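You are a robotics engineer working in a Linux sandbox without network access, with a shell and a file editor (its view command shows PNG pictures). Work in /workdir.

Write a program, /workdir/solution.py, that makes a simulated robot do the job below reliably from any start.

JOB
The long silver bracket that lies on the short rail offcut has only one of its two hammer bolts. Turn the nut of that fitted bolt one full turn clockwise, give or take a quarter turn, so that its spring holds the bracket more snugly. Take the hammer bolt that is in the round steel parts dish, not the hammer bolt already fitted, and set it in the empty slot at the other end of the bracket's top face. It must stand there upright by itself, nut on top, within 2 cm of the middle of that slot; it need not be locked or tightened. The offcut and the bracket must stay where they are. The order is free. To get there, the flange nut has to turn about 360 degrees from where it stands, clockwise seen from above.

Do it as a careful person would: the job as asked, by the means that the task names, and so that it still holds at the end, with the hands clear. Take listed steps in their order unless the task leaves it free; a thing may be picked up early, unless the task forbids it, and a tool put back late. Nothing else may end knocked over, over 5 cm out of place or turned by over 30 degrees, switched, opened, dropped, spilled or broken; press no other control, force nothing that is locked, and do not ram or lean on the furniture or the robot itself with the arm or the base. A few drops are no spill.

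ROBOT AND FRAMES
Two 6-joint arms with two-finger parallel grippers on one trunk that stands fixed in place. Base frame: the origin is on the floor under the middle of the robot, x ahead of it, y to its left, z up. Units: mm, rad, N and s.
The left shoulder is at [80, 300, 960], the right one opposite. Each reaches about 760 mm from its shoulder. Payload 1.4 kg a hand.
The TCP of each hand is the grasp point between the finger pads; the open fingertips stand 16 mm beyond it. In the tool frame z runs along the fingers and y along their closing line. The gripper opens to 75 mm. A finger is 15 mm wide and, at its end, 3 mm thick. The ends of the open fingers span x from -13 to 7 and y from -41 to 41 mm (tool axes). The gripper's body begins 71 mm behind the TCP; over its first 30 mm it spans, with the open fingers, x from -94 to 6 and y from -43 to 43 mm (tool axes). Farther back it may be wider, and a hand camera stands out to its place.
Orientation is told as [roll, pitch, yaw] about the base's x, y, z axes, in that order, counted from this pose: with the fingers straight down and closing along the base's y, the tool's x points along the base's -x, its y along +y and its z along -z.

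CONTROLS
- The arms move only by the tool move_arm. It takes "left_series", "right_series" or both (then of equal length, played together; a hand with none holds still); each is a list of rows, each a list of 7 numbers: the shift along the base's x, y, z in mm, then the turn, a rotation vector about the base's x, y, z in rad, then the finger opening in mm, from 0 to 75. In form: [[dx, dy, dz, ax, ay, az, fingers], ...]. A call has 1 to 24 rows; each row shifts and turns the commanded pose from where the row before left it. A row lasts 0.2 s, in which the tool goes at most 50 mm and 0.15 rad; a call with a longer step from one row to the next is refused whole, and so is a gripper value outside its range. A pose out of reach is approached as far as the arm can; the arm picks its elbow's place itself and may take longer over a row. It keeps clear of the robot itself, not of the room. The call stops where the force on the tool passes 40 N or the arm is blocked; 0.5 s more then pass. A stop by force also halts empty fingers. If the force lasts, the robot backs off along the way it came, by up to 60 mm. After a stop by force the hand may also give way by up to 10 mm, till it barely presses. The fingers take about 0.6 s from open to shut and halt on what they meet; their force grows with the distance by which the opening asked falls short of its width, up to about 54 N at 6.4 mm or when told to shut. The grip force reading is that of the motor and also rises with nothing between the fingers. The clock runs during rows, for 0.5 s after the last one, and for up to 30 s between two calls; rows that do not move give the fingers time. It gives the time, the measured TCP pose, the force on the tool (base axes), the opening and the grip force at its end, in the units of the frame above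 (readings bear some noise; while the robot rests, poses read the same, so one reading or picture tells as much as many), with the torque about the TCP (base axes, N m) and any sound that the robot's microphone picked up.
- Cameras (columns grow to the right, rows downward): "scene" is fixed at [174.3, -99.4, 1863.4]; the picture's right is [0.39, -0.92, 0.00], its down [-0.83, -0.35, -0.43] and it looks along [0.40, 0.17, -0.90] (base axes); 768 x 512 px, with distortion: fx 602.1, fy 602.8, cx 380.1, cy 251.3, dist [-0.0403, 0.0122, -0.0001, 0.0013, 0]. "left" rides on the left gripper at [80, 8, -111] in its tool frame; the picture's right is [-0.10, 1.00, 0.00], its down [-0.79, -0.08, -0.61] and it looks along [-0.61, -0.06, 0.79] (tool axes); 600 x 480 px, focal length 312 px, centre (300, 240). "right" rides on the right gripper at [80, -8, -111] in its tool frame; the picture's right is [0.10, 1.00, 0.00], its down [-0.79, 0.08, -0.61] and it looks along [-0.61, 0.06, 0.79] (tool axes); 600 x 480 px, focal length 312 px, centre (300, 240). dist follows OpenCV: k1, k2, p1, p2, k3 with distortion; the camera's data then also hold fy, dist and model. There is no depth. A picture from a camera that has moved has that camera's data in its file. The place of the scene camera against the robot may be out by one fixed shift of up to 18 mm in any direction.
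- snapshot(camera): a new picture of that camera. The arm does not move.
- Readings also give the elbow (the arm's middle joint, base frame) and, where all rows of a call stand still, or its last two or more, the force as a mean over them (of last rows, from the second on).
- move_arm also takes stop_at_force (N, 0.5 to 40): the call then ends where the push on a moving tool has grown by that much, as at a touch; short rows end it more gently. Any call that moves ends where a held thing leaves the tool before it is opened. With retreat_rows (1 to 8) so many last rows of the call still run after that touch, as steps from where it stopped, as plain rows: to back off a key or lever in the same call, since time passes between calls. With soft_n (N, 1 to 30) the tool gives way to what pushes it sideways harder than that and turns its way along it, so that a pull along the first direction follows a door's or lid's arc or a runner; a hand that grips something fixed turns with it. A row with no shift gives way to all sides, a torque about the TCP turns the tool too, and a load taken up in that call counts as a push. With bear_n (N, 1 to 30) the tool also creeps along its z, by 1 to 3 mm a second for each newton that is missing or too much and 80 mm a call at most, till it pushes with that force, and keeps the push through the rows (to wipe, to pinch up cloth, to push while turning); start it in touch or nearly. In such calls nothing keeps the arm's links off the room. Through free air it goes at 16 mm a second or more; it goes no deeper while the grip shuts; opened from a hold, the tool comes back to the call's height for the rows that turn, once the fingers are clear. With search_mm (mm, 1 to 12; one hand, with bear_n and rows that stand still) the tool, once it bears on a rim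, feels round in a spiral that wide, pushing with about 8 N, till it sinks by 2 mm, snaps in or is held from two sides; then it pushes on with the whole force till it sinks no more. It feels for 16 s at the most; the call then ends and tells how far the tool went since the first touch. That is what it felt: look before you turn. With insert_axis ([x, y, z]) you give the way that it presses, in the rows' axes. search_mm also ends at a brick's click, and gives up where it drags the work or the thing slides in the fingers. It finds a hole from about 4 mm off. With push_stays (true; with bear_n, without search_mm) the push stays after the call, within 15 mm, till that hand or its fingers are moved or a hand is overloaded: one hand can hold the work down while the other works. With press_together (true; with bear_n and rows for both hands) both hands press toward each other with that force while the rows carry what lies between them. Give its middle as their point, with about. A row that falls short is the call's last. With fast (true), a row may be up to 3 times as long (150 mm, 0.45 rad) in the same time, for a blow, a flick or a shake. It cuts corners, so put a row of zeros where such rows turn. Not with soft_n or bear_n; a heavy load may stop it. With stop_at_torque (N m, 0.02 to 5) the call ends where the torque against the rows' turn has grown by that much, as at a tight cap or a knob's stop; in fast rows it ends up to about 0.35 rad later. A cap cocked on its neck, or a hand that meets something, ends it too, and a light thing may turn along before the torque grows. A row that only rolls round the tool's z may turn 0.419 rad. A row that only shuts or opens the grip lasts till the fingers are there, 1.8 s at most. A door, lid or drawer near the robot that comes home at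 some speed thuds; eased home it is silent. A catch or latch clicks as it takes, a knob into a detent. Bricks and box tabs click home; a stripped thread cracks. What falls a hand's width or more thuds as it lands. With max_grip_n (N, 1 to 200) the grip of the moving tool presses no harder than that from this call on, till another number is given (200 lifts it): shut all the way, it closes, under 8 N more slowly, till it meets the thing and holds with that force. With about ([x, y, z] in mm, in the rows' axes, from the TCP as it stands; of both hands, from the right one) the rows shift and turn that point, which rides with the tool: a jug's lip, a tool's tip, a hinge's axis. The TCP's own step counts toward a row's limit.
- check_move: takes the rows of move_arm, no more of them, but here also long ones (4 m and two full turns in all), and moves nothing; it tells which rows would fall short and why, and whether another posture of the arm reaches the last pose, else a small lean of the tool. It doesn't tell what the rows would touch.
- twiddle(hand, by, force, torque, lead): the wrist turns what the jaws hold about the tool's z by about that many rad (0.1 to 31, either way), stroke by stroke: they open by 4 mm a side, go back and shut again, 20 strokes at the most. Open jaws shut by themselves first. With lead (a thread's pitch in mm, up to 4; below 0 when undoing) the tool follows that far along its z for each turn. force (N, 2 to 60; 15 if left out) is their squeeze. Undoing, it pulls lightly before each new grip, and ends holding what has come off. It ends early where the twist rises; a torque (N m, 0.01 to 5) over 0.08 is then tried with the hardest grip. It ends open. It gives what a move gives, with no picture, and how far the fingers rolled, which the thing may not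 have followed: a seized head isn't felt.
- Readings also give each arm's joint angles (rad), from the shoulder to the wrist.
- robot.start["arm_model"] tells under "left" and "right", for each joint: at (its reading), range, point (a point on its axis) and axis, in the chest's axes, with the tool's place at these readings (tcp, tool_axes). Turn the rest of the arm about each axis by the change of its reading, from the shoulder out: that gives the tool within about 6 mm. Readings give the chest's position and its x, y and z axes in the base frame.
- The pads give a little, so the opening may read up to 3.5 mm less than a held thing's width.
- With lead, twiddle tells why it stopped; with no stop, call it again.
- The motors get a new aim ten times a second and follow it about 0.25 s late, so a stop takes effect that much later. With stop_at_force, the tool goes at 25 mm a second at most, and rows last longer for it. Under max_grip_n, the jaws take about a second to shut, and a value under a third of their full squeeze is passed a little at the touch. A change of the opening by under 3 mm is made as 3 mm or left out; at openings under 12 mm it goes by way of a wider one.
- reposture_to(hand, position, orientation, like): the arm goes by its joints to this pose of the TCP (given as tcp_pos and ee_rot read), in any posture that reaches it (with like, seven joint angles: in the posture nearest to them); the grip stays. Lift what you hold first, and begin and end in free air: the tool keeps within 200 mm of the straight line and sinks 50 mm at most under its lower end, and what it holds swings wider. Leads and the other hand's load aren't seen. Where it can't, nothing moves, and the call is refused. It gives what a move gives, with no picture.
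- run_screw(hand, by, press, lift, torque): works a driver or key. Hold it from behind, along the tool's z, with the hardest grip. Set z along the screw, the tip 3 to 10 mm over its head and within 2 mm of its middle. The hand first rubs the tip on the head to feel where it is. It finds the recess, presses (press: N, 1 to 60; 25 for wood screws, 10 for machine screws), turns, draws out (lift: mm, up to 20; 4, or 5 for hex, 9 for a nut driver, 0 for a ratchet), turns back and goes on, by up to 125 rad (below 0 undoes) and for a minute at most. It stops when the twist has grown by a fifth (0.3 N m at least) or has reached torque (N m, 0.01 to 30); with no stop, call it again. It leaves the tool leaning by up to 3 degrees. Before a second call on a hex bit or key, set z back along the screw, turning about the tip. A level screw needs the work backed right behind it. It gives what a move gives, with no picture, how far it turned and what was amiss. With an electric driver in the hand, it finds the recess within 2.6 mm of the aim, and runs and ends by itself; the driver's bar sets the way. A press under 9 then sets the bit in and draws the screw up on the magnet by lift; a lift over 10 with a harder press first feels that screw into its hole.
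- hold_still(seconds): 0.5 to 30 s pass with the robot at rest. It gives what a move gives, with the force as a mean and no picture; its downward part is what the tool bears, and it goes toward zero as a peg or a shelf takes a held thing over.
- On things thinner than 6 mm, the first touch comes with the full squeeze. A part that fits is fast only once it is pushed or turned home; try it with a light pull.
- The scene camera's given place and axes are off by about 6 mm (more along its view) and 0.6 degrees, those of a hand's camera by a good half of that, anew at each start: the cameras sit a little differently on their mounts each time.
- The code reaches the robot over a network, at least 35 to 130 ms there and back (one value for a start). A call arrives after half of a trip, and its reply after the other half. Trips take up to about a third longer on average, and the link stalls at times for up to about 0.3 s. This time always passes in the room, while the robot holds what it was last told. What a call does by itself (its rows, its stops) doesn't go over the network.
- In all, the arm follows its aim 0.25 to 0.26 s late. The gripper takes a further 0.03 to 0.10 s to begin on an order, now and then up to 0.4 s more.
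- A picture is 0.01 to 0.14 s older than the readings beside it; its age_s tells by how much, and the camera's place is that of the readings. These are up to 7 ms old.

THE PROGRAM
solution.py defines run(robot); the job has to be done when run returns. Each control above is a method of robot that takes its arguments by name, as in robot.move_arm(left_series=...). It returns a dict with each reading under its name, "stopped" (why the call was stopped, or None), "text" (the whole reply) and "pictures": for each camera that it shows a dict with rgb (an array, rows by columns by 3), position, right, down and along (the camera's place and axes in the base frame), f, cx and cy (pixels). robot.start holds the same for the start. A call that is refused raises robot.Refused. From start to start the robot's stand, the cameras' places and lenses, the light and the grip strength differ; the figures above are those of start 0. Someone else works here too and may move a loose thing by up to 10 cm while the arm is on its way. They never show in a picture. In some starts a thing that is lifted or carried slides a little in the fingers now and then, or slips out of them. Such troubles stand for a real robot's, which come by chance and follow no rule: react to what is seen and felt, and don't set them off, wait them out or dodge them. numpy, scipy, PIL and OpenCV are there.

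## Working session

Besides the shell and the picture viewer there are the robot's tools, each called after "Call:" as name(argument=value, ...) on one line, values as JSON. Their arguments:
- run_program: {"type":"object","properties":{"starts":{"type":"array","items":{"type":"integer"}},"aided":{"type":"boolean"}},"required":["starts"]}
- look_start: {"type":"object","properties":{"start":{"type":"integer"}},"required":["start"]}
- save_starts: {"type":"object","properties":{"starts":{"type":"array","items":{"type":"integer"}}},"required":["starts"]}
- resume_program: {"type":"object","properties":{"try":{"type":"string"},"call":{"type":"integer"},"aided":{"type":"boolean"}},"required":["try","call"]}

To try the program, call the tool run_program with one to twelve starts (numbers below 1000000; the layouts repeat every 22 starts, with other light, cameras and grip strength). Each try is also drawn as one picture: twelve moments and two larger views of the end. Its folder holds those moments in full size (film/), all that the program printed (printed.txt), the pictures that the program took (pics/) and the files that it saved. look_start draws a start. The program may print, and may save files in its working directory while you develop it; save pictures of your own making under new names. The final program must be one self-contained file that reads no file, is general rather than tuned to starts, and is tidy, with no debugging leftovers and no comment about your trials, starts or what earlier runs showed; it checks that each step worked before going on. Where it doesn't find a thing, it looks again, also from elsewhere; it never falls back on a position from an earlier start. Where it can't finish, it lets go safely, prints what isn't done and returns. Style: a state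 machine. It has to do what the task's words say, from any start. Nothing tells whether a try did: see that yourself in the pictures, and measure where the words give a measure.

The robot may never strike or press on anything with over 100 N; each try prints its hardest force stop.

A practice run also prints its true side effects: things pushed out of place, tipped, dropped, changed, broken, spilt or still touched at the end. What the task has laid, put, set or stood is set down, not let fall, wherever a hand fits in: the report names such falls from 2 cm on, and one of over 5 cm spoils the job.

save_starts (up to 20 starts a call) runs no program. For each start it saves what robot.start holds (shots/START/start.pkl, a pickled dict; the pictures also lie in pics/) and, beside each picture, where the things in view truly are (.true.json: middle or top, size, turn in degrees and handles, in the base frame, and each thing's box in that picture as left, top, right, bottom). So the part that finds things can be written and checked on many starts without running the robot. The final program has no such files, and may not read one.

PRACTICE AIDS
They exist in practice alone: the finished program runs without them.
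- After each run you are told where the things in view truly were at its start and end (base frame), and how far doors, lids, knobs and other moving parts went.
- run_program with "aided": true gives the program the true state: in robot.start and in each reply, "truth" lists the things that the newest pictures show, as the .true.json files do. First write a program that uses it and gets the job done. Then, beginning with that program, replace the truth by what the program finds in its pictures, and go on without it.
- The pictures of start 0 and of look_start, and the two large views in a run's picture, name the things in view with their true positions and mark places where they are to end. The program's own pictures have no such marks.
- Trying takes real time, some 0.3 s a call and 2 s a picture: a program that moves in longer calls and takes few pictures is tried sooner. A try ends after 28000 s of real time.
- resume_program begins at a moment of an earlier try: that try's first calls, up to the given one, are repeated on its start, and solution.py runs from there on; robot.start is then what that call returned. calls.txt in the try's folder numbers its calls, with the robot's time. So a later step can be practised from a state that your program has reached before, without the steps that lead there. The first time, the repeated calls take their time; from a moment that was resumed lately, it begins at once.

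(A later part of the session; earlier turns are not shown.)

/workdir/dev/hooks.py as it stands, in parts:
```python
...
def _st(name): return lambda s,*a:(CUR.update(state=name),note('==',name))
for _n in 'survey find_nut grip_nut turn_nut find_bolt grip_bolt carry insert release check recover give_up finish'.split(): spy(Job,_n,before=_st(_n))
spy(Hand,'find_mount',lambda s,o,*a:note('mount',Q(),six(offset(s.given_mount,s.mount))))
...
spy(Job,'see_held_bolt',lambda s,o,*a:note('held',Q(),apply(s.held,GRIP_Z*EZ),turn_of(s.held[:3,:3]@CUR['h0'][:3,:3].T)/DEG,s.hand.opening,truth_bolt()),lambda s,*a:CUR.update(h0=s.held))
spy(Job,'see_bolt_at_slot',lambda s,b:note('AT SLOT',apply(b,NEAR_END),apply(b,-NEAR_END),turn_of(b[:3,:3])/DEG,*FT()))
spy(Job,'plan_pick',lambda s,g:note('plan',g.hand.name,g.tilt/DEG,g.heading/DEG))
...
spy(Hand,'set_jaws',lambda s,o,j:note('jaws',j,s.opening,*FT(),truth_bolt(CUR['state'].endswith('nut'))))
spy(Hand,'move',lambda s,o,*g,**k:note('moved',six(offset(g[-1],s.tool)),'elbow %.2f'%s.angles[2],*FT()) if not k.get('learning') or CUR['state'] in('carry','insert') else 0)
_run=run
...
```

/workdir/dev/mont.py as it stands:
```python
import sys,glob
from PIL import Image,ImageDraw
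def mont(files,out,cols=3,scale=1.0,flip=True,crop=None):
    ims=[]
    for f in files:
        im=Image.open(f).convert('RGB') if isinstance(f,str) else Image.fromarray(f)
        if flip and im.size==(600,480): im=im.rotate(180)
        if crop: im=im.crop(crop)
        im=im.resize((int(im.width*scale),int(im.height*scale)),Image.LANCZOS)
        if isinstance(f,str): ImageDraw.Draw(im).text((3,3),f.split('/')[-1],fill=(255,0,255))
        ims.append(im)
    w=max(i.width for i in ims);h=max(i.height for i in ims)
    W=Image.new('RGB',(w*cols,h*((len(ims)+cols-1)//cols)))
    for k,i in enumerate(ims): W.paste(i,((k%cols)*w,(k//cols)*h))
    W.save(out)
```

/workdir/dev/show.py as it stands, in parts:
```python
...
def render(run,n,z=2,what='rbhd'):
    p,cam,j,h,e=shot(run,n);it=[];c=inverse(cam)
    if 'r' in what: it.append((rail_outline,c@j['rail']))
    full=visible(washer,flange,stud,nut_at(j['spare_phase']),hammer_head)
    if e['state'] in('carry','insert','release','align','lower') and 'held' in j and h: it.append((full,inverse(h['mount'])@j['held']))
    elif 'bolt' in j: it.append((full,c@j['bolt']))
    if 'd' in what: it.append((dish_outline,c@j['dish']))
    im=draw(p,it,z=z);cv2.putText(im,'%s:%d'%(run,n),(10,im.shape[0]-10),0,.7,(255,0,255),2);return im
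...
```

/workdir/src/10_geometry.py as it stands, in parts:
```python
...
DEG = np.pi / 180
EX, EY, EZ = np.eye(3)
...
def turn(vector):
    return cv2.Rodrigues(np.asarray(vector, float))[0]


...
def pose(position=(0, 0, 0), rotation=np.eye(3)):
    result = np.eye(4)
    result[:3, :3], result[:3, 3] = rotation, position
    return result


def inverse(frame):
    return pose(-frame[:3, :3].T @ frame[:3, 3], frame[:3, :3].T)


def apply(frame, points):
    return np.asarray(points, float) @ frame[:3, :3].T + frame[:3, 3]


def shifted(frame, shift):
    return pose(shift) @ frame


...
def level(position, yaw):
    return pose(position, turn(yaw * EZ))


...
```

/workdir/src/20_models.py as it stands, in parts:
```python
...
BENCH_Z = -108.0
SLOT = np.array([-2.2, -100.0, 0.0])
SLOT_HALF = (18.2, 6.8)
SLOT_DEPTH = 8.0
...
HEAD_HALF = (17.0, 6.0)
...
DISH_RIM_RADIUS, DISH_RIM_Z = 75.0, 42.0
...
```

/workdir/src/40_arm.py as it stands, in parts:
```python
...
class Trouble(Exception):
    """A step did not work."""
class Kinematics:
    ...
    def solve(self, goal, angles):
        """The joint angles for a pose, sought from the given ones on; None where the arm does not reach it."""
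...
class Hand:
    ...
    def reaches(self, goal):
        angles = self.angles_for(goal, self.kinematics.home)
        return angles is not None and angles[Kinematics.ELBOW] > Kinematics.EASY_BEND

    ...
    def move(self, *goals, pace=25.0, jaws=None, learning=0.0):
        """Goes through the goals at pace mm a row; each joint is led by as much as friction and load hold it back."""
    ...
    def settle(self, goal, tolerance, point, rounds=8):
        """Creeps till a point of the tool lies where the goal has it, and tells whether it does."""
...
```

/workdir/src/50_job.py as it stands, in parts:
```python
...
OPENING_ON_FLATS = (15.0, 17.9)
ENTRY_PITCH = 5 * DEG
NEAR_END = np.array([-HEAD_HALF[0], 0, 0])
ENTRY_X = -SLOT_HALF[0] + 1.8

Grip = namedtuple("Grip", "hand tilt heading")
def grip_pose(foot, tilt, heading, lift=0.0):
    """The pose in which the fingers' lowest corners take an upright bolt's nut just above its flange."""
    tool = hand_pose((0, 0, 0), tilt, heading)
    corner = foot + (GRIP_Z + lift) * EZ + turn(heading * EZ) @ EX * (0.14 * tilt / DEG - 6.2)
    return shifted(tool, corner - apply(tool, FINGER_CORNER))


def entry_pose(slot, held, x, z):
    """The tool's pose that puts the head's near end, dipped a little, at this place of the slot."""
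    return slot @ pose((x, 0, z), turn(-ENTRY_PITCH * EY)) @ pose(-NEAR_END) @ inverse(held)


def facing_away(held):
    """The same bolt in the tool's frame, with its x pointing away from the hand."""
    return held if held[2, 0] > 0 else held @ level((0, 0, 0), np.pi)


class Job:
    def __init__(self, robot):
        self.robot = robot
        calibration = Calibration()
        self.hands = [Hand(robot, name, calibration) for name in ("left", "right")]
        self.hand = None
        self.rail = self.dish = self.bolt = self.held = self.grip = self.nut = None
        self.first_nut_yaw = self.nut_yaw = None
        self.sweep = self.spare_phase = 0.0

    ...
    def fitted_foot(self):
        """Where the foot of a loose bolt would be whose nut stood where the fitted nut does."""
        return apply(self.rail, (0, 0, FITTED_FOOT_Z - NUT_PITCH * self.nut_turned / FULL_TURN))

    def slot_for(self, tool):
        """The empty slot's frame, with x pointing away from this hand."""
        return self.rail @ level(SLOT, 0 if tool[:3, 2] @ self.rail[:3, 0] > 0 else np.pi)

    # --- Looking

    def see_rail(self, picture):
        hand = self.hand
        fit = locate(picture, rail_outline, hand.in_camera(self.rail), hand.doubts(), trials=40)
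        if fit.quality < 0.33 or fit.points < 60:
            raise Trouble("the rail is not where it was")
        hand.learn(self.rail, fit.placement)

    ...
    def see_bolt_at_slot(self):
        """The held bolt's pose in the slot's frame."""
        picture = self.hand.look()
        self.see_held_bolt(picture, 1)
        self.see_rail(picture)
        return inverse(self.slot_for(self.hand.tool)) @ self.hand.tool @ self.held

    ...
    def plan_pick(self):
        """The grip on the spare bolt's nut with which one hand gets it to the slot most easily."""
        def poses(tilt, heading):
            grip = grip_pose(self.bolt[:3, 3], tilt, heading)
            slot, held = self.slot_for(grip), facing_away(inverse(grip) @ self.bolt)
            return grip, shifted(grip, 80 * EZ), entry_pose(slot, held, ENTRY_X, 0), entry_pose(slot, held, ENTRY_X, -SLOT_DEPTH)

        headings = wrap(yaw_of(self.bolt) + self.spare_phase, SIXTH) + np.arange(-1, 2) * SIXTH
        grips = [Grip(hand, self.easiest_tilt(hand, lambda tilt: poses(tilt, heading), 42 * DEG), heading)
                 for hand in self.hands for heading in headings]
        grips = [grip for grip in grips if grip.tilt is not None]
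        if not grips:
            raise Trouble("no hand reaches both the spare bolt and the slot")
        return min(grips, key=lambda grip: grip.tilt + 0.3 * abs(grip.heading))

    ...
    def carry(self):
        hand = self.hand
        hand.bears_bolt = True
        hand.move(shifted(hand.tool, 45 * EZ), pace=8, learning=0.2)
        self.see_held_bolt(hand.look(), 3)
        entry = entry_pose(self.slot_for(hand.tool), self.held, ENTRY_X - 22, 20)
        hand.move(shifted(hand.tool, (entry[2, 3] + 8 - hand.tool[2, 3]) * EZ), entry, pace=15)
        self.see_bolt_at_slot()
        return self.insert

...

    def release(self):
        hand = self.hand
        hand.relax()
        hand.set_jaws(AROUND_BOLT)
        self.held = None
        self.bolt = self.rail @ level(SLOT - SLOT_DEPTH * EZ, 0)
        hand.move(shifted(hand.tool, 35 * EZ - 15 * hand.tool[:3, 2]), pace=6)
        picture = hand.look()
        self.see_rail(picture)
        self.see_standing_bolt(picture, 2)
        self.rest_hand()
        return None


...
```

```bash
cd /workdir && sed -n '/== find_bolt/,$p' runs/018_start16/notes.txt | cut -c1-230 | head -120
```

```text
[76] == find_bolt
[77] moved [-2.1 -0.9  2.2] [ 0.4 -0.6 -0.1] elbow 2.00 [-0.6, -0.4, -1.1] [-0.04, -0.1, -0.09]
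[78] jaws 75 74.70 [0.8, -1.1, 0.5] [-0.01, -0.03, -0.02] []
[79] moved [ 1.4 -0.4  2.1] [-0.1 -0.6 -0.1] elbow 1.98 [3.9, -0.2, 3.2] [0.0, -0.01, 0.03]
[80] moved [-0.6 -0.3 -2.8] [-0.4  0.8 -0.2] elbow 1.43 [-3.2, -3.0, -3.0] [0.0, -0.01, -0.02]
[82] mount q 0.76/106 [-4.2 -2.5  4.6] [ 0.1 -0.2 -0. ]
[82] rail q 0.54/417 surprise [-6.  -5.6  2.9] [-0.9  0.1 -0.8] err [ 3.2 -7.1 21.4] [-0.7  0.1 -0.5]
[83] moved [-1.1 -1.5 -3.7] [-0.4  0.1  0. ] elbow 1.26 [-5.6, -1.8, -2.9] [0.0, -0.04, 0.03]
[85] dish q 0.60/99 [ 565.69 -127.42  871.79]
[85] bolt q 0.50/84 [ 563.86 -127.57  887.33] vs slot [  29.14 -183.5   -95.31] []
[86] moved [ 0.2 -1.1 -3.7] [ 0.1  0.5 -0.1] elbow 1.69 [1.2, 1.4, 2.8] [-0.03, 0.09, -0.1]
[88] bolt q 0.54/84 [ 565.72 -125.09  887.07] vs slot [  30.99 -181.01  -95.57] []
[88] turns q 0.42/91 0.00 12.39
[88] plan right 44.00 12.39
[88] == grip_bolt
[89] moved [-0.2 -0.8 -2.2] [-0.1  0.1  0. ] elbow 1.45 [-6.8, -3.7, -1.6] [0.01, -0.07, 0.08]
[91] bolt q 0.43/131 [ 563.7  -123.46  887.91] vs slot [  28.96 -179.39  -94.73] []
[92] moved [ 0.8 -0.4 -2.5] [-0.3  0.5  0.2] elbow 1.53 [-0.1, -0.5, 2.3] [-0.04, 0.09, 0.04]
[94] bolt q 0.39/131 [ 563.45 -123.05  888.16] vs slot [  28.71 -178.98  -94.48] []
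[102] settle True [ 0.79 -0.1  -0.52] elbow 1.58
[104] bolt q 0.38/131 [ 563.74 -123.    888.67] vs slot [  29.   -178.93  -93.97] []
[104] settle True [ 0.54 -0.16 -0.92] elbow 1.58
[105] jaws 0 16.60 [-0.5, -0.2, -0.2] [0.0, -0.07, 0.05] []
[105] == carry
[106] moved [-0.8 -1.  -0.3] [-0.1 -0.  -0. ] elbow 1.46 [-1.7, -1.1, -3.5] [0.04, -0.07, 0.0]
[108] held q 0.36/141 [ 5.42  0.11 15.97] [-0.82  1.47 -0.59] 16.60 []
[109] moved [-0.6  1.3 -1.3] [-0.1  0.2  0.2] elbow 0.90 [-8.2, -10.6, -6.5] [0.06, -0.05, 0.12]
[111] held q 0.42/139 [ 5.53  0.21 15.43] [-0.13 -0.41 -0.39] 16.60 []
[111] rail q 0.55/260 surprise [-0.8 -1.2 -2.7] [-0.2  0.1  0.1] err [ 2.9 -8.3 20.2] [-0.8  0.1 -0.4]
[111] AT SLOT [-40.14  -0.28  16.38] [-6.28  0.2  19.41] [-0.26 -5.11  0.81] [-4.5, -5.8, -3.9] [0.07, 0.0, 0.03]
[111] == insert
[112] moved [-0.2  1.8  0.7] [-0.1 -0.1  0.2] elbow 0.76 [-6.3, -5.5, -4.1] [0.04, -0.04, -0.03]
[114] held q 0.43/140 [ 5.47  0.24 15.72] [-0.14 -0.39 -0.33] 16.60 []
[114] rail q 0.55/229 surprise [-1.5  2.5  0.1] [-0.   0.3  0.5] err [ 1.3 -5.7 20.3] [-0.8  0.5  0.1]
[114] AT SLOT [-17.8    4.02   7.68] [16.06  4.63 10.71] [-0.17 -5.12  1.04] [-6.3, -5.5, -4.5] [0.04, -0.06, -0.05]
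[115] moved [-0.3 -0.1  0.1] [-0.3  0.   0. ] elbow 0.79 [2.2, 3.6, -1.0] [-0.01, -0.03, 0.03]
[115] settle True [-0.31 -0.46  0.11] elbow 0.79
[116] moved [ 1.5  2.9 18.3] [ 1.5 -1.7  0. ] elbow 0.90 [5.2, 5.6, 5.0] [-0.04, 0.15, 0.03]
[118] held q 0.38/140 [ 5.62  0.26 15.41] [-0.12  0.62 -0.41] 16.60 []
[118] rail q 0.55/189 surprise [ 0.1 -0.3  0. ] [-0.1 -0.  -0.1] err [ 1.6 -5.9 20.2] [-0.9  0.5 -0. ]
[118] AT SLOT [-13.87   3.57   0.4 ] [19.93  3.69  4.04] [ 1.1  -6.14  0.27] [4.7, 4.8, 4.7] [-0.08, 0.13, 0.03]
[119] moved [0.2 1.1 1.3] [ 0.  0. -0.] elbow 0.81 [-5.2, -5.1, -3.2] [0.05, -0.03, 0.06]
[120] moved [0.7 1.  4.5] [ 0.1 -0.1 -0. ] elbow 0.80 [5.1, 6.1, 1.3] [-0.04, 0.08, -0.03]
[121] moved [0.1 1.4 5.5] [ 0.2 -0.1  0. ] elbow 0.79 [4.3, 5.0, 1.7] [-0.04, 0.01, -0.02]
[121] settle False [0.21 1.58 5.46] elbow 0.79
[122] moved [ 2.8  2.2 18.2] [ 1.6 -2.  -0. ] elbow 0.94 [4.9, 4.4, 3.1] [-0.08, 0.15, 0.0]
[124] held q 0.39/137 [ 5.65  0.29 15.42] [-0.06  0.24 -0.31] 16.60 []
[124] rail q 0.54/183 surprise [-0.2 -0.2  0.1] [-0.  -0.  -0.1] err [ 1.4 -6.  20.3] [-0.9  0.4 -0.1]
[124] AT SLOT [-12.01   3.34   0.25] [21.75  3.31  4.29] [ 1.34 -6.82  0.05] [3.8, 5.0, 3.8] [-0.08, 0.13, -0.02]
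[125] moved [-0.3  1.6  0.3] [ 0.2 -0.   0.3] elbow 0.84 [-6.2, -5.4, -3.4] [-0.02, -0.04, 0.01]
[126] moved [-0.4  0.   3.2] [0.  0.  0.1] elbow 0.83 [2.8, 2.9, 0.6] [0.02, 0.06, 0.04]
[127] moved [-0.8  0.3  3.1] [0.  0.  0.1] elbow 0.83 [3.1, 3.2, 0.7] [-0.03, 0.06, 0.03]
[127] settle False [-0.84  0.35  3.1 ] elbow 0.83
[128] moved [ 3.3  1.9 18.3] [ 1.7 -2.1 -0.2] elbow 0.95 [5.2, 4.8, 3.4] [-0.12, 0.12, -0.01]
[130] held q 0.38/140 [ 5.73  0.28 15.34] [-0.07  0.07 -0.1 ] 16.60 []
[130] rail q 0.55/180 surprise [-0.1  0.  -0. ] [-0.1 -0.1  0. ] err [ 1.3 -6.  20.2] [-1.   0.3 -0.1]
[130] AT SLOT [-11.3    3.37   0.18] [22.44  3.2   4.39] [ 1.55 -7.11 -0.17] [4.0, 3.9, 2.7] [-0.1, 0.09, -0.01]
[131] moved [ 0.2  1.6 -1.6] [0.4 0.  0.1] elbow 0.85 [-9.8, -9.0, -6.2] [0.06, -0.11, -0.03]
[132] moved [1.3 1.6 6.1] [ 0.3 -0.4  0. ] elbow 0.81 [0.7, 1.6, 0.8] [0.02, 0.06, 0.02]
[133] moved [ 0.2  1.8 -1.3] [ 0.1 -0.1  0. ] elbow 0.84 [7.5, 8.2, 3.0] [-0.08, 0.1, -0.01]
[133] settle False [ 0.32  1.87 -1.33] elbow 0.84
[134] moved [ 3.4  2.4 18.3] [ 1.8 -2.  -0. ] elbow 0.95 [4.3, 5.2, 5.1] [0.0, 0.15, -0.01]
[136] held q 0.38/137 [ 5.72  0.31 15.32] [-0.06  0.21 -0.25] 16.60 []
[136] rail q 0.54/181 surprise [-0.4  0.1  0.2] [ 0.  -0.  -0.1] err [ 0.9 -5.8 20.4] [-0.9  0.3 -0.2]
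[136] AT SLOT [-11.63   4.14   0.33] [22.13  4.08  4.4 ] [ 1.67 -6.86  0.01] [4.0, 5.1, 3.9] [-0.08, 0.11, -0.06]
[137] moved [ 0.   1.6 -2. ] [ 0.1  0.1 -0. ] elbow 0.85 [-5.2, -5.4, -4.6] [0.05, -0.03, 0.05]
[138] moved [-0.1 -0.3 -0.8] [-0.1  0.1 -0.1] elbow 0.85 [1.6, 1.3, -1.2] [0.05, 0.01, 0.01]
[138] settle True [-0.21 -0.34 -0.77] elbow 0.85
[139] moved [ 2.5  2.2 18.4] [ 1.7 -2.1  0.1] elbow 0.97 [3.6, 3.4, 2.9] [-0.04, 0.1, -0.02]
[141] held q 0.37/140 [ 5.74  0.31 15.35] [-0.13  0.09 -0.06] 16.60 []
[141] rail q 0.54/180 surprise [ 0.5 -0.3 -0.1] [-0. -0. -0.] err [ 1.4 -6.1 20.2] [-1.   0.3 -0.3]
[141] AT SLOT [-11.42   3.46   0.16] [22.32  3.45  4.34] [ 1.7  -7.05  0.1 ] [3.6, 3.7, 2.5] [-0.08, 0.1, -0.04]
[142] moved [ 0.8  1.  -0.4] [ 0.2 -0.2 -0.1] elbow 0.86 [-4.3, -6.0, -4.3] [0.03, -0.06, 0.02]
[143] moved [1.3 0.5 3.1] [ 0.3 -0.3 -0.1] elbow 0.84 [-2.5, -2.0, -1.8] [0.06, -0.05, -0.03]
[144] moved [0.4 1.1 0.3] [ 0.2 -0.2  0.1] elbow 0.85 [5.3, 5.0, 1.0] [-0.01, 0.04, -0.03]
[144] settle False [0.63 1.17 0.33] elbow 0.85
[145] moved [ 2.7  1.4 18. ] [ 1.7 -1.9 -0.1] elbow 0.96 [2.4, 4.0, 3.2] [-0.11, 0.13, 0.03]
[147] held q 0.41/131 [ 5.65  0.31 15.39] [0.06 0.62 0.02] 16.60 []
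[147] rail q 0.54/179 surprise [ 0.  -0.2  0.1] [-0.  -0.   0.1] err [ 1.4 -6.3 20.4] [-1.   0.2 -0.2]
[147] AT SLOT [-12.21   2.67   0.17] [21.59  2.52  3.91] [ 1.52 -6.29 -0.15] [3.3, 3.2, 2.0] [-0.1, 0.11, 0.02]
[148] moved [0.2 1.3 0.1] [-0.1  0.   0.2] elbow 0.88 [-9.7, -10.4, -7.1] [0.05, -0.06, -0.03]
[149] moved [ 2.2 -0.5  1.9] [ 0.3 -0.1 -0.1] elbow 0.87 [4.4, 4.8, 1.8] [-0.06, 0.01, 0.01]
[150] moved [0.1 1.1 0.1] [ 0.1 -0.   0.2] elbow 0.89 [8.2, 8.6, 2.8] [-0.04, 0.06, 0.04]
[150] settle False [0.15 1.16 0.05] elbow 0.89
[151] moved [ 3.1 -0.1 15. ] [ 1.1 -1.6 -0.3] elbow 0.99 [3.2, 3.6, 3.7] [-0.09, 0.12, 0.01]
[153] held q 0.42/111 [ 5.67  0.26 15.3 ] [0.1  0.57 0.34] 16.60 []
[153] rail q 0.54/138 surprise [ 0.3 -0.4 -0.1] [-0.  -0.1  0.1] err [ 1.8 -6.7 20.3] [-1.   0.2 -0.1]
[153] AT SLOT [-11.87   0.73  -2.97] [21.93  0.31  0.65] [ 1.19 -6.09 -0.62] [4.4, 4.2, 3.2] [-0.07, 0.09, 0.0]
[154] moved [ 2.1  0.9 -1.3] [ 0.2 -0.   0.1] elbow 0.94 [-3.2, -4.4, -3.0] [0.03, -0.05, -0.04]
[155] moved [ 0.3  0.  -0.7] [ 0.3  0.1 -0.1] elbow 0.95 [-0.1, -0.9, -2.2] [0.06, -0.07, 0.01]
[155] settle True [ 0.24  0.32 -0.72] elbow 0.95
[156] moved [ 1.8  1.3 14.9] [ 1.1 -1.3 -0.2] elbow 1.01 [2.2, 2.9, 2.8] [-0.07, 0.15, 0.06]
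[158] held q 0.42/110 [ 5.74  0.21 15.2 ] [0.15 0.18 0.23] 16.60 []
[158] rail q 0.53/137 surprise [ 1.  -1.3 -0.3] [ 0.   0.  -0.2] err [ 2.8 -8.  20. ] [-1.   0.2 -0.3]
[158] AT SLOT [-13.89   0.79  -3.31] [19.92  0.31  0.29] [ 1.12 -6.07 -0.72] [4.2, 4.3, 4.2] [-0.07, 0.13, 0.04]
[159] moved [0.5 0.9 1. ] [ 0.  -0.1 -0.2] elbow 0.94 [-3.7, -5.1, -2.5] [0.15, -0.03, -0.01]
[160] moved [ 1.4 -0.3  5.4] [ 0.1 -0.1  0. ] elbow 0.93 [1.2, 1.5, 0.5] [-0.06, 0.01, -0.03]
[161] moved [1.  1.5 2.6] [ 0.4 -0.4 -0.1] elbow 0.95 [1.4, 0.7, -2.1] [-0.01, -0.04, 0.04]
[161] settle False [1.45 1.83 2.61] elbow 0.95
[162] moved [ 3.7  0.9 18.3] [ 1.6 -1.8 -0.3] elbow 1.02 [2.8, 4.1, 3.2] [-0.04, 0.14, 0.0]
[164] held q 0.38/139 [ 5.69  0.27 15.24] [-0.13 -0.02 -0.31] 16.60 []
[164] rail q 0.51/184 surprise [-1.3  1.7  0.3] [0.  0.1 0. ] err [ 1.6 -6.3 20.3] [-1.   0.3 -0.3]
[164] AT SLOT [-13.71   4.04   0.5 ] [20.05  4.01  4.56] [ 1.51 -6.84  0.08] [3.1, 4.2, 3.2] [-0.08, 0.13, 0.01]
[165] moved [ 0.6  0.1 -0.8] [0.  0.2 0.1] elbow 0.92 [-8.5, -7.4, -5.3] [0.03, -0.09, -0.03]
[165] settle True [ 0.49  0.02 -0.74] elbow 0.92
[166] moved [ 3.   3.3 18.5] [ 1.5 -2.  -0.1] elbow 1.01 [4.3, 4.4, 3.9] [-0.08, 0.19, 0.07]
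[168] held q 0.40/140 [ 5.77  0.28 15.11] [-0.22  0.26 -0.01] 16.60 []
[168] rail q 0.54/178 surprise [ 0.6 -1.2 -0. ] [-0.  -0.1 -0.1] err [ 2.2 -7.5 20.2] [-1.   0.2 -0.4]
[168] AT SLOT [-11.13   3.61   0.44] [22.63  3.47  4.48] [ 1.58 -6.81 -0.11] [4.9, 4.3, 3.8] [-0.08, 0.16, 0.04]
[169] moved [0.1 0.2 1.5] [ 0.1 -0.   0. ] elbow 0.92 [-8.9, -10.2, -6.3] [0.03, -0.01, 0.0]
[169] settle True [0.1  0.22 1.48] elbow 0.92
[170] moved [ 1.4 -0.2 14.9] [ 1.  -1.2 -0.1] elbow 1.02 [0.7, 1.4, 0.7] [-0.05, 0.04, 0.02]
[172] held q 0.43/112 [ 5.82  0.2  15.06] [0.36 0.32 0.3 ] 16.60 []
[172] rail q 0.54/138 surprise [-0.1  0.2 -0.3] [0.  0.1 0.1] err [ 2.  -7.2 20. ] [-1.   0.3 -0.3]
[172] AT SLOT [-14.14   0.78  -3.24] [19.69  0.45  0.24] [ 0.97 -5.86 -0.49] [3.8, 4.2, 2.3] [-0.1, 0.12, 0.0]
[173] moved [ 0.7  0.4 -0.8] [ 0.2 -0.   0. ] elbow 0.99 [-5.4, -5.3, -3.4] [0.04, -0.05, -0.05]
[173] settle True [ 0.76  0.54 -0.78] elbow 0.99
[174] moved [ 2.3  0.5 14.5] [ 1.  -1.3 -0.2] elbow 1.04 [-0.5, -1.1, -1.1] [0.06, -0.03, 0.03]
[174] TROUBLE in insert the head does not go into the slot 
```

```bash
cd /workdir && sed -n '/== grip_bolt/,$p' runs/018_start6/notes.txt | cut -c1-230 | head -60; for s in 8 11 17 18 19 20 21 22 23 25; do echo $s $(grep -c 'AT SLOT' runs/018_start$s/notes.txt) $(grep -c '== grip_nut' runs/018_start$s/notes.txt) $(grep  '==' runs/018_start$s/notes.txt | tail -5 | tr '\n' ' ') $(grep plan runs/018_start$s/notes.txt); done
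```

```text
[102] == grip_bolt
[103] moved [-0.4 -1.2 -3.5] [-0.7  0.7  0.1] elbow 1.45 [1.4, -0.2, 0.8] [-0.04, 0.08, 0.06]
[105] bolt q 0.38/131 [613.56 -49.29 859.33] vs slot [  29.04 -177.55  -94.83] []
[106] moved [-0.2 -1.  -2. ] [-0.4  0.5  0.1] elbow 1.52 [-0.3, 0.2, 1.8] [-0.05, 0.08, 0.03]
[108] bolt q 0.41/97 [614.88 -48.04 858.61] vs slot [  30.36 -176.29  -95.55] []
[111] settle True [-0.22 -0.58 -0.51] elbow 1.55
[113] bolt q 0.42/78 [615.25 -47.95 858.54] vs slot [  30.73 -176.2   -95.62] []
[113] settle True [-0.5  -0.67 -0.43] elbow 1.54
[114] jaws 0 16.60 [-4.4, -2.4, -0.3] [0.04, -0.11, -0.02] []
[114] == carry
[115] moved [ 0.4 -1.5 -2.7] [-0.2  0.3  0. ] elbow 1.45 [-0.3, 0.5, -3.5] [0.08, -0.03, -0.02]
[117] held q 0.42/148 [ 6.92  0.1  14.54] [-0.82 -2.63  0.26] 16.60 []
[118] moved [-0.3  0.1  2.4] [-0.1 -0.1 -0. ] elbow 0.65 [0.2, -0.4, 0.2] [-0.01, 0.05, 0.1]
[120] held q 0.51/148 [ 6.8   0.11 14.82] [0.11 0.09 0.07] 16.60 []
[120] rail q 0.51/246 surprise [-2.9 -2.8 -3.8] [-0.3 -0.   0.1] err [-10.4  25.1   4.3] [ 4.  -2.8 -1.7]
[120] AT SLOT [-41.27  -3.07  18.53] [-7.39 -3.09 21.45] [-0.45 -4.93 -0.03] [0.0, -0.6, -0.3] [-0.02, 0.02, 0.04]
[120] == insert
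[120] TROUBLE in move the right arm does not reach that far 
8 4 6 [76] == find_bolt [88] == grip_bolt [104] == carry [110] == insert [124] == release [88] plan right 44.00 12.22
11 3 6 [77] == find_bolt [89] == grip_bolt [100] == carry [106] == insert [114] == release [89] plan right 42.00 10.59
17 3 6 [74] == find_bolt [86] == grip_bolt [100] == carry [106] == insert [115] == release [86] plan right 46.00 11.28
18 11 6 [82] == find_bolt [94] == grip_bolt [109] == carry [115] == insert [158] == release [94] plan right 44.00 11.84
19 5 6 [94] == find_bolt [106] == grip_bolt [123] == carry [129] == insert [146] == release [106] plan right 44.00 11.15
20 10 6 [94] == find_bolt [106] == grip_bolt [117] == carry [123] == insert [167] == release [106] plan right 44.00 10.65
21 3 6 [87] == find_bolt [99] == grip_bolt [116] == carry [122] == insert [129] == release [99] plan right 46.00 11.48
22 5 6 [72] == find_bolt [84] == grip_bolt [96] == carry [103] == insert [122] == release [84] plan right 62.00 11.89
23 4 6 [84] == find_bolt [97] == grip_bolt [109] == carry [115] == insert [128] == release [97] plan right 42.00 11.90
25 3 6 [80] == find_bolt [93] == grip_bolt [104] == carry [110] == insert [117] == release [93] plan right 60.00 12.72
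```

```bash
cd /workdir && cat dev/load.py; cat dev/p1.py; cat build.sh; ls runs/018_start16; tail -30 runs/018_start16/calls.txt | cut -c1-150 | head -5
```

```text
import glob,sys,pickle,json,time
sys.path.insert(0,'/workdir/dev')
from mont import mont
for _f in sorted(glob.glob('/workdir/src/*.py')): exec(compile(open(_f).read(),_f,'exec'))
np.set_printoptions(suppress=True,linewidth=200,precision=2)
def draw(pic,items,z=3,half=None,flip=True):
    im=cv2.resize(pic.rgb,None,fx=z,fy=z,interpolation=cv2.INTER_CUBIC);cs=[(255,0,0),(0,255,0),(0,128,255)];c=None
    for k,(fn,pl) in enumerate(items):
        _,u,_=pic.trace(fn(inverse(pl)[:3,3]),pl)
        if c is None and len(u): c=((u.min(0)+u.max(0))/2*z).astype(int)
        for a in u: cv2.circle(im,tuple(np.round((a+.5)*z-.5).astype(int).tolist()),1,cs[k%3],-1)
    if half is not None and c is not None:
        im=np.pad(im,((half[1],half[1]),(half[0],half[0]),(0,0)))[c[1]:c[1]+2*half[1],c[0]:c[0]+2*half[0]]
    return np.ascontiguousarray(im[::-1,::-1]) if flip and pic.rgb.shape[1]==600 else im
from load import *
def note(*a): pass
class R: pass
for s in (0,1,2):
    r=R();r.start=pickle.load(open('shots/%d/start.pkl'%s,'rb'))
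    j=Job(r)
    x,y={0:(585,212),1:(535,112),2:(535,162)}[s]
    j.rail=level((x,y,958),0);j.dish=level((x+25,y-282,850),0);j.bolt=shifted(j.dish,14*EZ)
    def clear(hand,tool):
        camera = apply(tool, hand.mount[:3, 3])
        x, y, z = apply(inverse(j.rail), camera)
        to_rail = np.linalg.norm(np.maximum([abs(x + 4) - 54, abs(y) - 150, z], 0))
        to_bolt = np.linalg.norm(np.maximum([np.hypot(x, y) - WASHER_RADIUS, z - 30], 0))
        u, v, w = apply(inverse(j.dish), camera)
        to_dish = np.linalg.norm(np.maximum([np.hypot(u, v) - DISH_RIM_RADIUS, w - DISH_RIM_Z], 0))
        return np.round([to_rail,to_bolt,to_dish,z-BENCH_Z])
    for hand in j.hands:
        hand.kinematics.limits[2,0]=0.05
        for h in (-47,13,73):
            for t in range(40,72,4):
                g=grip_pose(j.bolt[:3,3],t*DEG,h*DEG);held=j.held_facing_away(inverse(g)@j.bolt)
                e=j.entry_pose(j.slot_for(g),held,-12,-8)
                a=hand.kinematics.solve(g);b=hand.kinematics.solve(e)
                if a is not None and b is not None: print(s,hand.name,h,t,a,b,clear(hand,g),clear(hand,e))
cd /workdir; cat src/*.py dev/hooks.py > solution.py; python3 -m py_compile solution.py
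calls.txt
film
film.png
log.pkl
notes.txt
pics
printed.txt
solution.py
145 234.2 s move_arm
146 235.2 s hold_still
147 235.3 s snapshot
148 237.4 s move_arm
149 238.6 s move_arm
```

```bash
cd /workdir && cat > dev/p2.py <<'E'
from load import *
class R: pass
def ep(slot,held,side,at,pitch,roll):
    corner=np.array([-17,side*6,0])
    return slot@pose(at,turn([-side*roll,-pitch,0]))@pose(-corner)@inverse(held)
for s in (0,2):
    r=R();r.start=pickle.load(open('shots/%d/start.pkl'%s,'rb'))
    j=Job(r)
    x,y={0:(585,212),1:(535,112),2:(535,162)}[s]
    j.rail=level((x,y,958),0);j.dish=level((x+25,y-282,850),0);j.bolt=shifted(j.dish,14*EZ)
    def clear(hand,tool):
        camera = apply(tool, hand.mount[:3, 3])
        x, y, z = apply(inverse(j.rail), camera)
        to_rail = np.linalg.norm(np.maximum([abs(x + 4) - 54, abs(y) - 150, z], 0))
        u, v, w = apply(inverse(j.dish), camera)
        to_dish = np.linalg.norm(np.maximum([np.hypot(u, v) - DISH_RIM_RADIUS, w - DISH_RIM_Z], 0))
        return np.round([to_rail,to_dish,z-BENCH_Z,z])
    for hand in j.hands:
        hand.kinematics.limits[2,0]=0.05
        side=1 if hand.name=='left' else -1
        for h in (-48,12,72):
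            for t in range(40,72,4):
                g=grip_pose(j.bolt[:3,3],t*DEG,h*DEG);held=facing_away(inverse(g)@j.bolt)
                a=hand.kinematics.solve(g,hand.kinematics.home)
                if a is None: continue
                out=[]
                for p in (7,11,15):
                    e=ep(j.slot_for(g),held,side,(-10,0,4),p*DEG,7*DEG)
                    b=hand.kinematics.solve(e,hand.kinematics.home)
                    out.append('%s %s'%('%.2f'%b[2] if b is not None else None,clear(hand,e)[[0,3]]))
                if 'None' not in out[-1]: print(s,hand.name,h,t,a,clear(hand,g),out)
E
python3 dev/p2.py
```

```text
0 left -48 48 [ 0.55  1.19  0.41  0.73  1.36 -0.2 ] [ 21.  80.  83. -25.] ['1.38 [61. 50.]', '1.50 [59. 45.]', '1.61 [57. 39.]']
0 left -48 52 [ 0.54  1.03  0.77  0.46  1.34 -0.18] [ 21.  77.  73. -35.] ['1.49 [53. 40.]', '1.60 [51. 35.]', '1.70 [49. 29.]']
0 left -48 56 [ 0.54  0.95  0.96  0.28  1.32 -0.17] [ 21.  74.  63. -45.] ['1.58 [45. 30.]', '1.69 [43. 24.]', '1.78 [42. 19.]']
0 left -48 60 [ 0.53  0.9   1.11  0.11  1.31 -0.16] [ 21.  71.  53. -55.] ['1.68 [38. 20.]', '1.77 [36. 15.]', '1.85 [36.  9.]']
0 left -48 64 [ 0.53  0.87  1.22 -0.05  1.29 -0.14] [ 21.  69.  42. -66.] ['1.76 [32. 10.]', '1.84 [31.  5.]', '1.92 [31. -1.]']
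0 left -48 68 [ 0.52  0.85  1.32 -0.2   1.28 -0.12] [ 22.  68.  32. -76.] ['1.83 [28.  0.]', '1.91 [28. -5.]', '1.97 [ 27. -10.]']
0 left 12 64 [0.77 1.22 0.49 0.58 2.41 0.57] [166.  69.  42. -66.] ['1.69 [85. 20.]', '1.79 [84. 11.]', '1.87 [83.  2.]']
0 left 12 68 [0.78 1.13 0.72 0.35 2.46 0.52] [165.  68.  32. -76.] ['1.77 [80. 10.]', '1.85 [80.  2.]', '1.93 [79. -7.]']
0 right 12 44 [0.43 0.78 1.13 0.48 1.72 0.16] [177.  83.  92. -16.] ['None [102.  62.]', 'None [101.  53.]', '0.55 [99. 44.]']
0 right 12 48 [0.43 0.72 1.27 0.32 1.74 0.15] [178.  78.  82. -26.] ['None [97. 52.]', '0.53 [95. 43.]', '0.81 [94. 34.]']
0 right 12 52 [0.44 0.68 1.39 0.18 1.75 0.14] [179.  75.  72. -36.] ['0.52 [92. 42.]', '0.80 [91. 33.]', '0.98 [89. 24.]']
0 right 12 56 [0.44 0.64 1.5  0.03 1.76 0.13] [179.  72.  61. -47.] ['0.79 [87. 32.]', '0.97 [86. 23.]', '1.11 [85. 14.]']
0 right 12 60 [ 0.45  0.62  1.6  -0.11  1.78  0.12] [179.  69.  51. -57.] ['0.96 [82. 22.]', '1.10 [82. 13.]', '1.21 [81.  5.]']
0 right 12 64 [ 0.45  0.61  1.68 -0.25  1.79  0.11] [178.  68.  41. -67.] ['1.09 [78. 12.]', '1.20 [78.  4.]', '1.30 [77. -5.]']
0 right 12 68 [ 0.46  0.6   1.76 -0.39  1.8   0.09] [177.  66.  31. -77.] ['1.19 [74.  3.]', '1.29 [74. -6.]', '1.37 [ 73. -14.]']
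0 right 72 48 [ 0.25  1.04  0.64  0.92  0.89 -0.81] [270.  78.  82. -26.] ['None [103.  52.]', 'None [102.  50.]', '0.61 [101.  48.]']
0 right 72 52 [ 0.24  0.96  0.83  0.76  0.83 -0.79] [271.  75.  72. -36.] ['None [98. 42.]', '0.60 [97. 40.]', '0.82 [97. 38.]']
0 right 72 56 [ 0.22  0.91  0.96  0.62  0.78 -0.76] [271.  72.  61. -47.] ['0.60 [94. 32.]', '0.81 [93. 30.]', '0.97 [92. 28.]']
0 right 72 60 [ 0.21  0.88  1.08  0.48  0.72 -0.72] [271.  69.  51. -57.] ['0.82 [89. 22.]', '0.97 [89. 20.]', '1.09 [88. 19.]']
0 right 72 64 [ 0.19  0.85  1.18  0.33  0.67 -0.67] [270.  68.  41. -67.] ['0.97 [85. 12.]', '1.08 [85. 11.]', '1.19 [85.  9.]']
0 right 72 68 [ 0.18  0.83  1.27  0.18  0.61 -0.61] [268.  66.  31. -77.] ['1.08 [81.  3.]', '1.18 [81.  1.]', '1.27 [81. -0.]']
2 left -48 48 [ 0.67  1.03  0.71  0.57  1.45 -0.11] [ 22.  80.  83. -25.] ['1.59 [61. 50.]', '1.69 [59. 45.]', '1.79 [56. 39.]']
2 left -48 52 [ 0.67  0.94  0.93  0.37  1.44 -0.1 ] [ 21.  76.  73. -35.] ['1.68 [53. 40.]', '1.78 [51. 35.]', '1.87 [49. 29.]']
2 left -48 56 [ 0.67  0.88  1.09  0.2   1.43 -0.1 ] [ 21.  73.  63. -45.] ['1.78 [45. 30.]', '1.86 [43. 25.]', '1.95 [41. 19.]']
2 left -48 60 [ 0.66  0.84  1.22  0.04  1.42 -0.09] [ 21.  71.  53. -55.] ['1.86 [38. 20.]', '1.94 [36. 15.]', '2.02 [35.  9.]']
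2 left -48 64 [ 0.66  0.81  1.33 -0.11  1.41 -0.08] [ 21.  69.  42. -66.] ['1.94 [32. 10.]', '2.01 [31.  5.]', '2.08 [31. -1.]']
2 left -48 68 [ 0.66  0.79  1.42 -0.25  1.4  -0.07] [ 22.  67.  32. -76.] ['2.01 [27.  0.]', '2.08 [27. -5.]', '2.14 [ 27. -10.]']
2 left 12 68 [0.9  1.22 0.52 0.57 2.55 0.65] [164.  67.  32. -76.] ['1.81 [80. 10.]', '1.90 [79.  2.]', '1.98 [79. -7.]']
2 right 12 40 [0.37 0.56 1.46 0.43 1.67 0.12] [176.  87. 102.  -6.] ['0.81 [108.  73.]', '1.01 [106.  64.]', '1.16 [104.  54.]']
2 right 12 44 [0.37 0.51 1.58 0.3  1.68 0.12] [177.  83.  92. -16.] ['1.00 [103.  63.]', '1.15 [101.  54.]', '1.29 [99. 44.]']
2 right 12 48 [0.38 0.47 1.68 0.16 1.7  0.11] [178.  79.  82. -26.] ['1.15 [97. 53.]', '1.28 [96. 44.]', '1.40 [94. 34.]']
2 right 12 52 [0.38 0.44 1.78 0.03 1.71 0.11] [179.  75.  72. -36.] ['1.28 [92. 43.]', '1.39 [91. 34.]', '1.50 [90. 24.]']
2 right 12 56 [ 0.39  0.41  1.87 -0.11  1.72  0.1 ] [179.  72.  62. -46.] ['1.39 [87. 32.]', '1.49 [86. 24.]', '1.59 [85. 15.]']
2 right 12 60 [ 0.39  0.4   1.95 -0.24  1.73  0.09] [179.  70.  52. -56.] ['1.49 [83. 23.]', '1.58 [82. 14.]', '1.67 [81.  5.]']
2 right 12 64 [ 0.39  0.39  2.02 -0.38  1.74  0.08] [178.  68.  42. -66.] ['1.58 [78. 13.]', '1.66 [78.  4.]', '1.73 [78. -5.]']
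2 right 12 68 [ 0.4   0.39  2.09 -0.53  1.74  0.07] [178.  66.  31. -77.] ['1.65 [74.  3.]', '1.73 [74. -5.]', '1.79 [ 73. -14.]']
2 right 72 40 [ 0.22  0.78  1.05  0.91  0.98 -0.92] [266.  87. 102.  -6.] ['0.66 [114.  73.]', '0.88 [112.  71.]', '1.05 [111.  68.]']
2 right 72 44 [ 0.2   0.74  1.15  0.81  0.92 -0.91] [268.  83.  92. -16.] ['0.87 [109.  63.]', '1.04 [107.  61.]', '1.18 [106.  58.]']
2 right 72 48 [ 0.18  0.71  1.23  0.72  0.86 -0.9 ] [270.  79.  82. -26.] ['1.04 [104.  53.]', '1.17 [103.  51.]', '1.29 [101.  48.]']
2 right 72 52 [ 0.16  0.68  1.31  0.62  0.79 -0.88] [271.  75.  72. -36.] ['1.17 [99. 43.]', '1.29 [98. 41.]', '1.39 [97. 39.]']
2 right 72 56 [ 0.14  0.66  1.39  0.51  0.73 -0.85] [272.  72.  62. -46.] ['1.29 [94. 33.]', '1.39 [93. 31.]', '1.48 [93. 29.]']
2 right 72 60 [ 0.12  0.64  1.47  0.4   0.67 -0.82] [271.  70.  52. -56.] ['1.39 [90. 23.]', '1.47 [89. 21.]', '1.56 [89. 19.]']
2 right 72 64 [ 0.11  0.63  1.54  0.28  0.61 -0.78] [270.  68.  42. -66.] ['1.48 [85. 13.]', '1.55 [85. 11.]', '1.63 [85. 10.]']
2 right 72 68 [ 0.09  0.63  1.6   0.14  0.55 -0.72] [269.  66.  31. -77.] ['1.56 [82.  3.]', '1.63 [82.  2.]', '1.69 [81.  0.]']
```

```bash
cd /workdir && cp -r src src_v2 && python3 - <<'E'
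import re
p='src/50_job.py';s=open(p).read()
s=s.replace('''ENTRY_PITCH = 5 * DEG
NEAR_END = np.array([-HEAD_HALF[0], 0, 0])
ENTRY_X = -SLOT_HALF[0] + 1.8
''','''LEAN, MOST_DIP = 7 * DEG, 15 * DEG
LANDING, DRAG_END = (-10, 1.5), (-SLOT_HALF[0] - 5, SLOT_HALF[1] + 4)
''')
a=s.index('def entry_pose');b=s.index('def facing_away')
s=s[:a]+s[b:]
s=s.replace('''class Job:
''','''class Entry:
    """How a held bolt enters the slot: askew, so that the head's corner nearest to the shoulder dips in first.

    Dragged toward the shoulder, that corner meets two walls of the slot, and the rest of the head sinks in.
    """

    def __init__(self, rail, hand, tool):
        self.slot = rail @ level(SLOT, 0 if tool[:3, 2] @ rail[:3, 0] > 0 else np.pi)
        self.side = np.sign(apply(inverse(self.slot), hand.shoulder)[1])
        self.corner = np.array([-HEAD_HALF[0], self.side * HEAD_HALF[1], 0])
        self.dip = LEAN

    def tool(self, held, place, z):
        """The tool's pose that puts the corner at this place of the slot; y counts toward the shoulder."""
        askew = pose((place[0], self.side * place[1], z), turn((-self.side * LEAN, -self.dip, 0)))
        return self.slot @ askew @ pose(-self.corner) @ inverse(held)


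class Job:
''')
a=s.index('    def slot_for');b=s.index('    # --- Looking')
s=s[:a]+s[b:]
s=s.replace("self.grip = self.nut = None","self.grip = self.nut = self.entry = None")
s=s.replace("return inverse(self.slot_for(self.hand.tool)) @ self.hand.tool @ self.held","return inverse(self.entry.slot) @ self.hand.tool @ self.held")
s=s.replace('''        def poses(tilt, heading):
            grip = grip_pose(self.bolt[:3, 3], tilt, heading)
            slot, held = self.slot_for(grip), facing_away(inverse(grip) @ self.bolt)
            return grip, shifted(grip, 80 * EZ), entry_pose(slot, held, ENTRY_X, 0), entry_pose(slot, held, ENTRY_X, -SLOT_DEPTH)
''','''        def poses(hand, tilt, heading):
            grip = grip_pose(self.bolt[:3, 3], tilt, heading)
            return grip, shifted(grip, 80 * EZ), Entry(self.rail, hand, grip).tool(facing_away(inverse(grip) @ self.bolt), (0, 0), 5)
''')
s=s.replace("lambda tilt: poses(tilt, heading), 42","lambda tilt: poses(hand, tilt, heading), 42")
a=s.index("        entry = entry_pose(self.slot_for(hand.tool), self.held, ENTRY_X - 22");b=s.index("    def release")
s=s[:a]+'''        self.entry = Entry(self.rail, hand, hand.tool)
        before_slot = self.entry.tool(self.held, (-35, 0), 20)
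        hand.move(shifted(hand.tool, (before_slot[2, 3] + 8 - hand.tool[2, 3]) * EZ), before_slot, pace=15)
        self.see_bolt_at_slot()
        return self.aim

    def aim(self):
        hand, entry = self.hand, self.entry
        while entry.dip < MOST_DIP and not hand.reaches(entry.tool(self.held, LANDING, 7)):
            entry.dip += 2 * DEG
        hand.move(entry.tool(self.held, LANDING, 7), pace=3, learning=0.2)
        self.see_bolt_at_slot()
        hand.settle(entry.tool(self.held, LANDING, 5), (3, 2, 3), apply(self.held, entry.corner), rounds=3)
        return self.insert

    def insert(self):
        hand, entry = self.hand, self.entry
        hand.move(entry.tool(self.held, LANDING, -6), entry.tool(self.held, DRAG_END, -14), pace=2)
        for _ in range(3):
            bolt = self.see_bolt_at_slot()
            if apply(bolt, entry.corner)[2] < -SLOT_DEPTH + 2:
                return self.release
            hand.move(entry.tool(self.held, DRAG_END, -22), pace=2)
        raise Trouble("the head does not go into the slot")

'''+s[b:]
open(p,'w').write(s)
p='dev/hooks.py';s=open(p).read()
s=s.replace("apply(b,NEAR_END),apply(b,-NEAR_END),","apply(b,s.entry.corner),apply(b,-s.entry.corner),")
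s=s.replace("carry insert release","carry aim insert release").replace("in('carry','insert')","in('carry','aim','insert')")
s+='''
SKIP_NUT=True
if SKIP_NUT:
    Job.find_nut=lambda s:s.find_bolt
'''
open(p,'w').write(s)
E
sed -i "s/('carry','insert','release'/('carry','aim','insert','release'/" dev/show.py; sh build.sh
```

```text
(no output)
```

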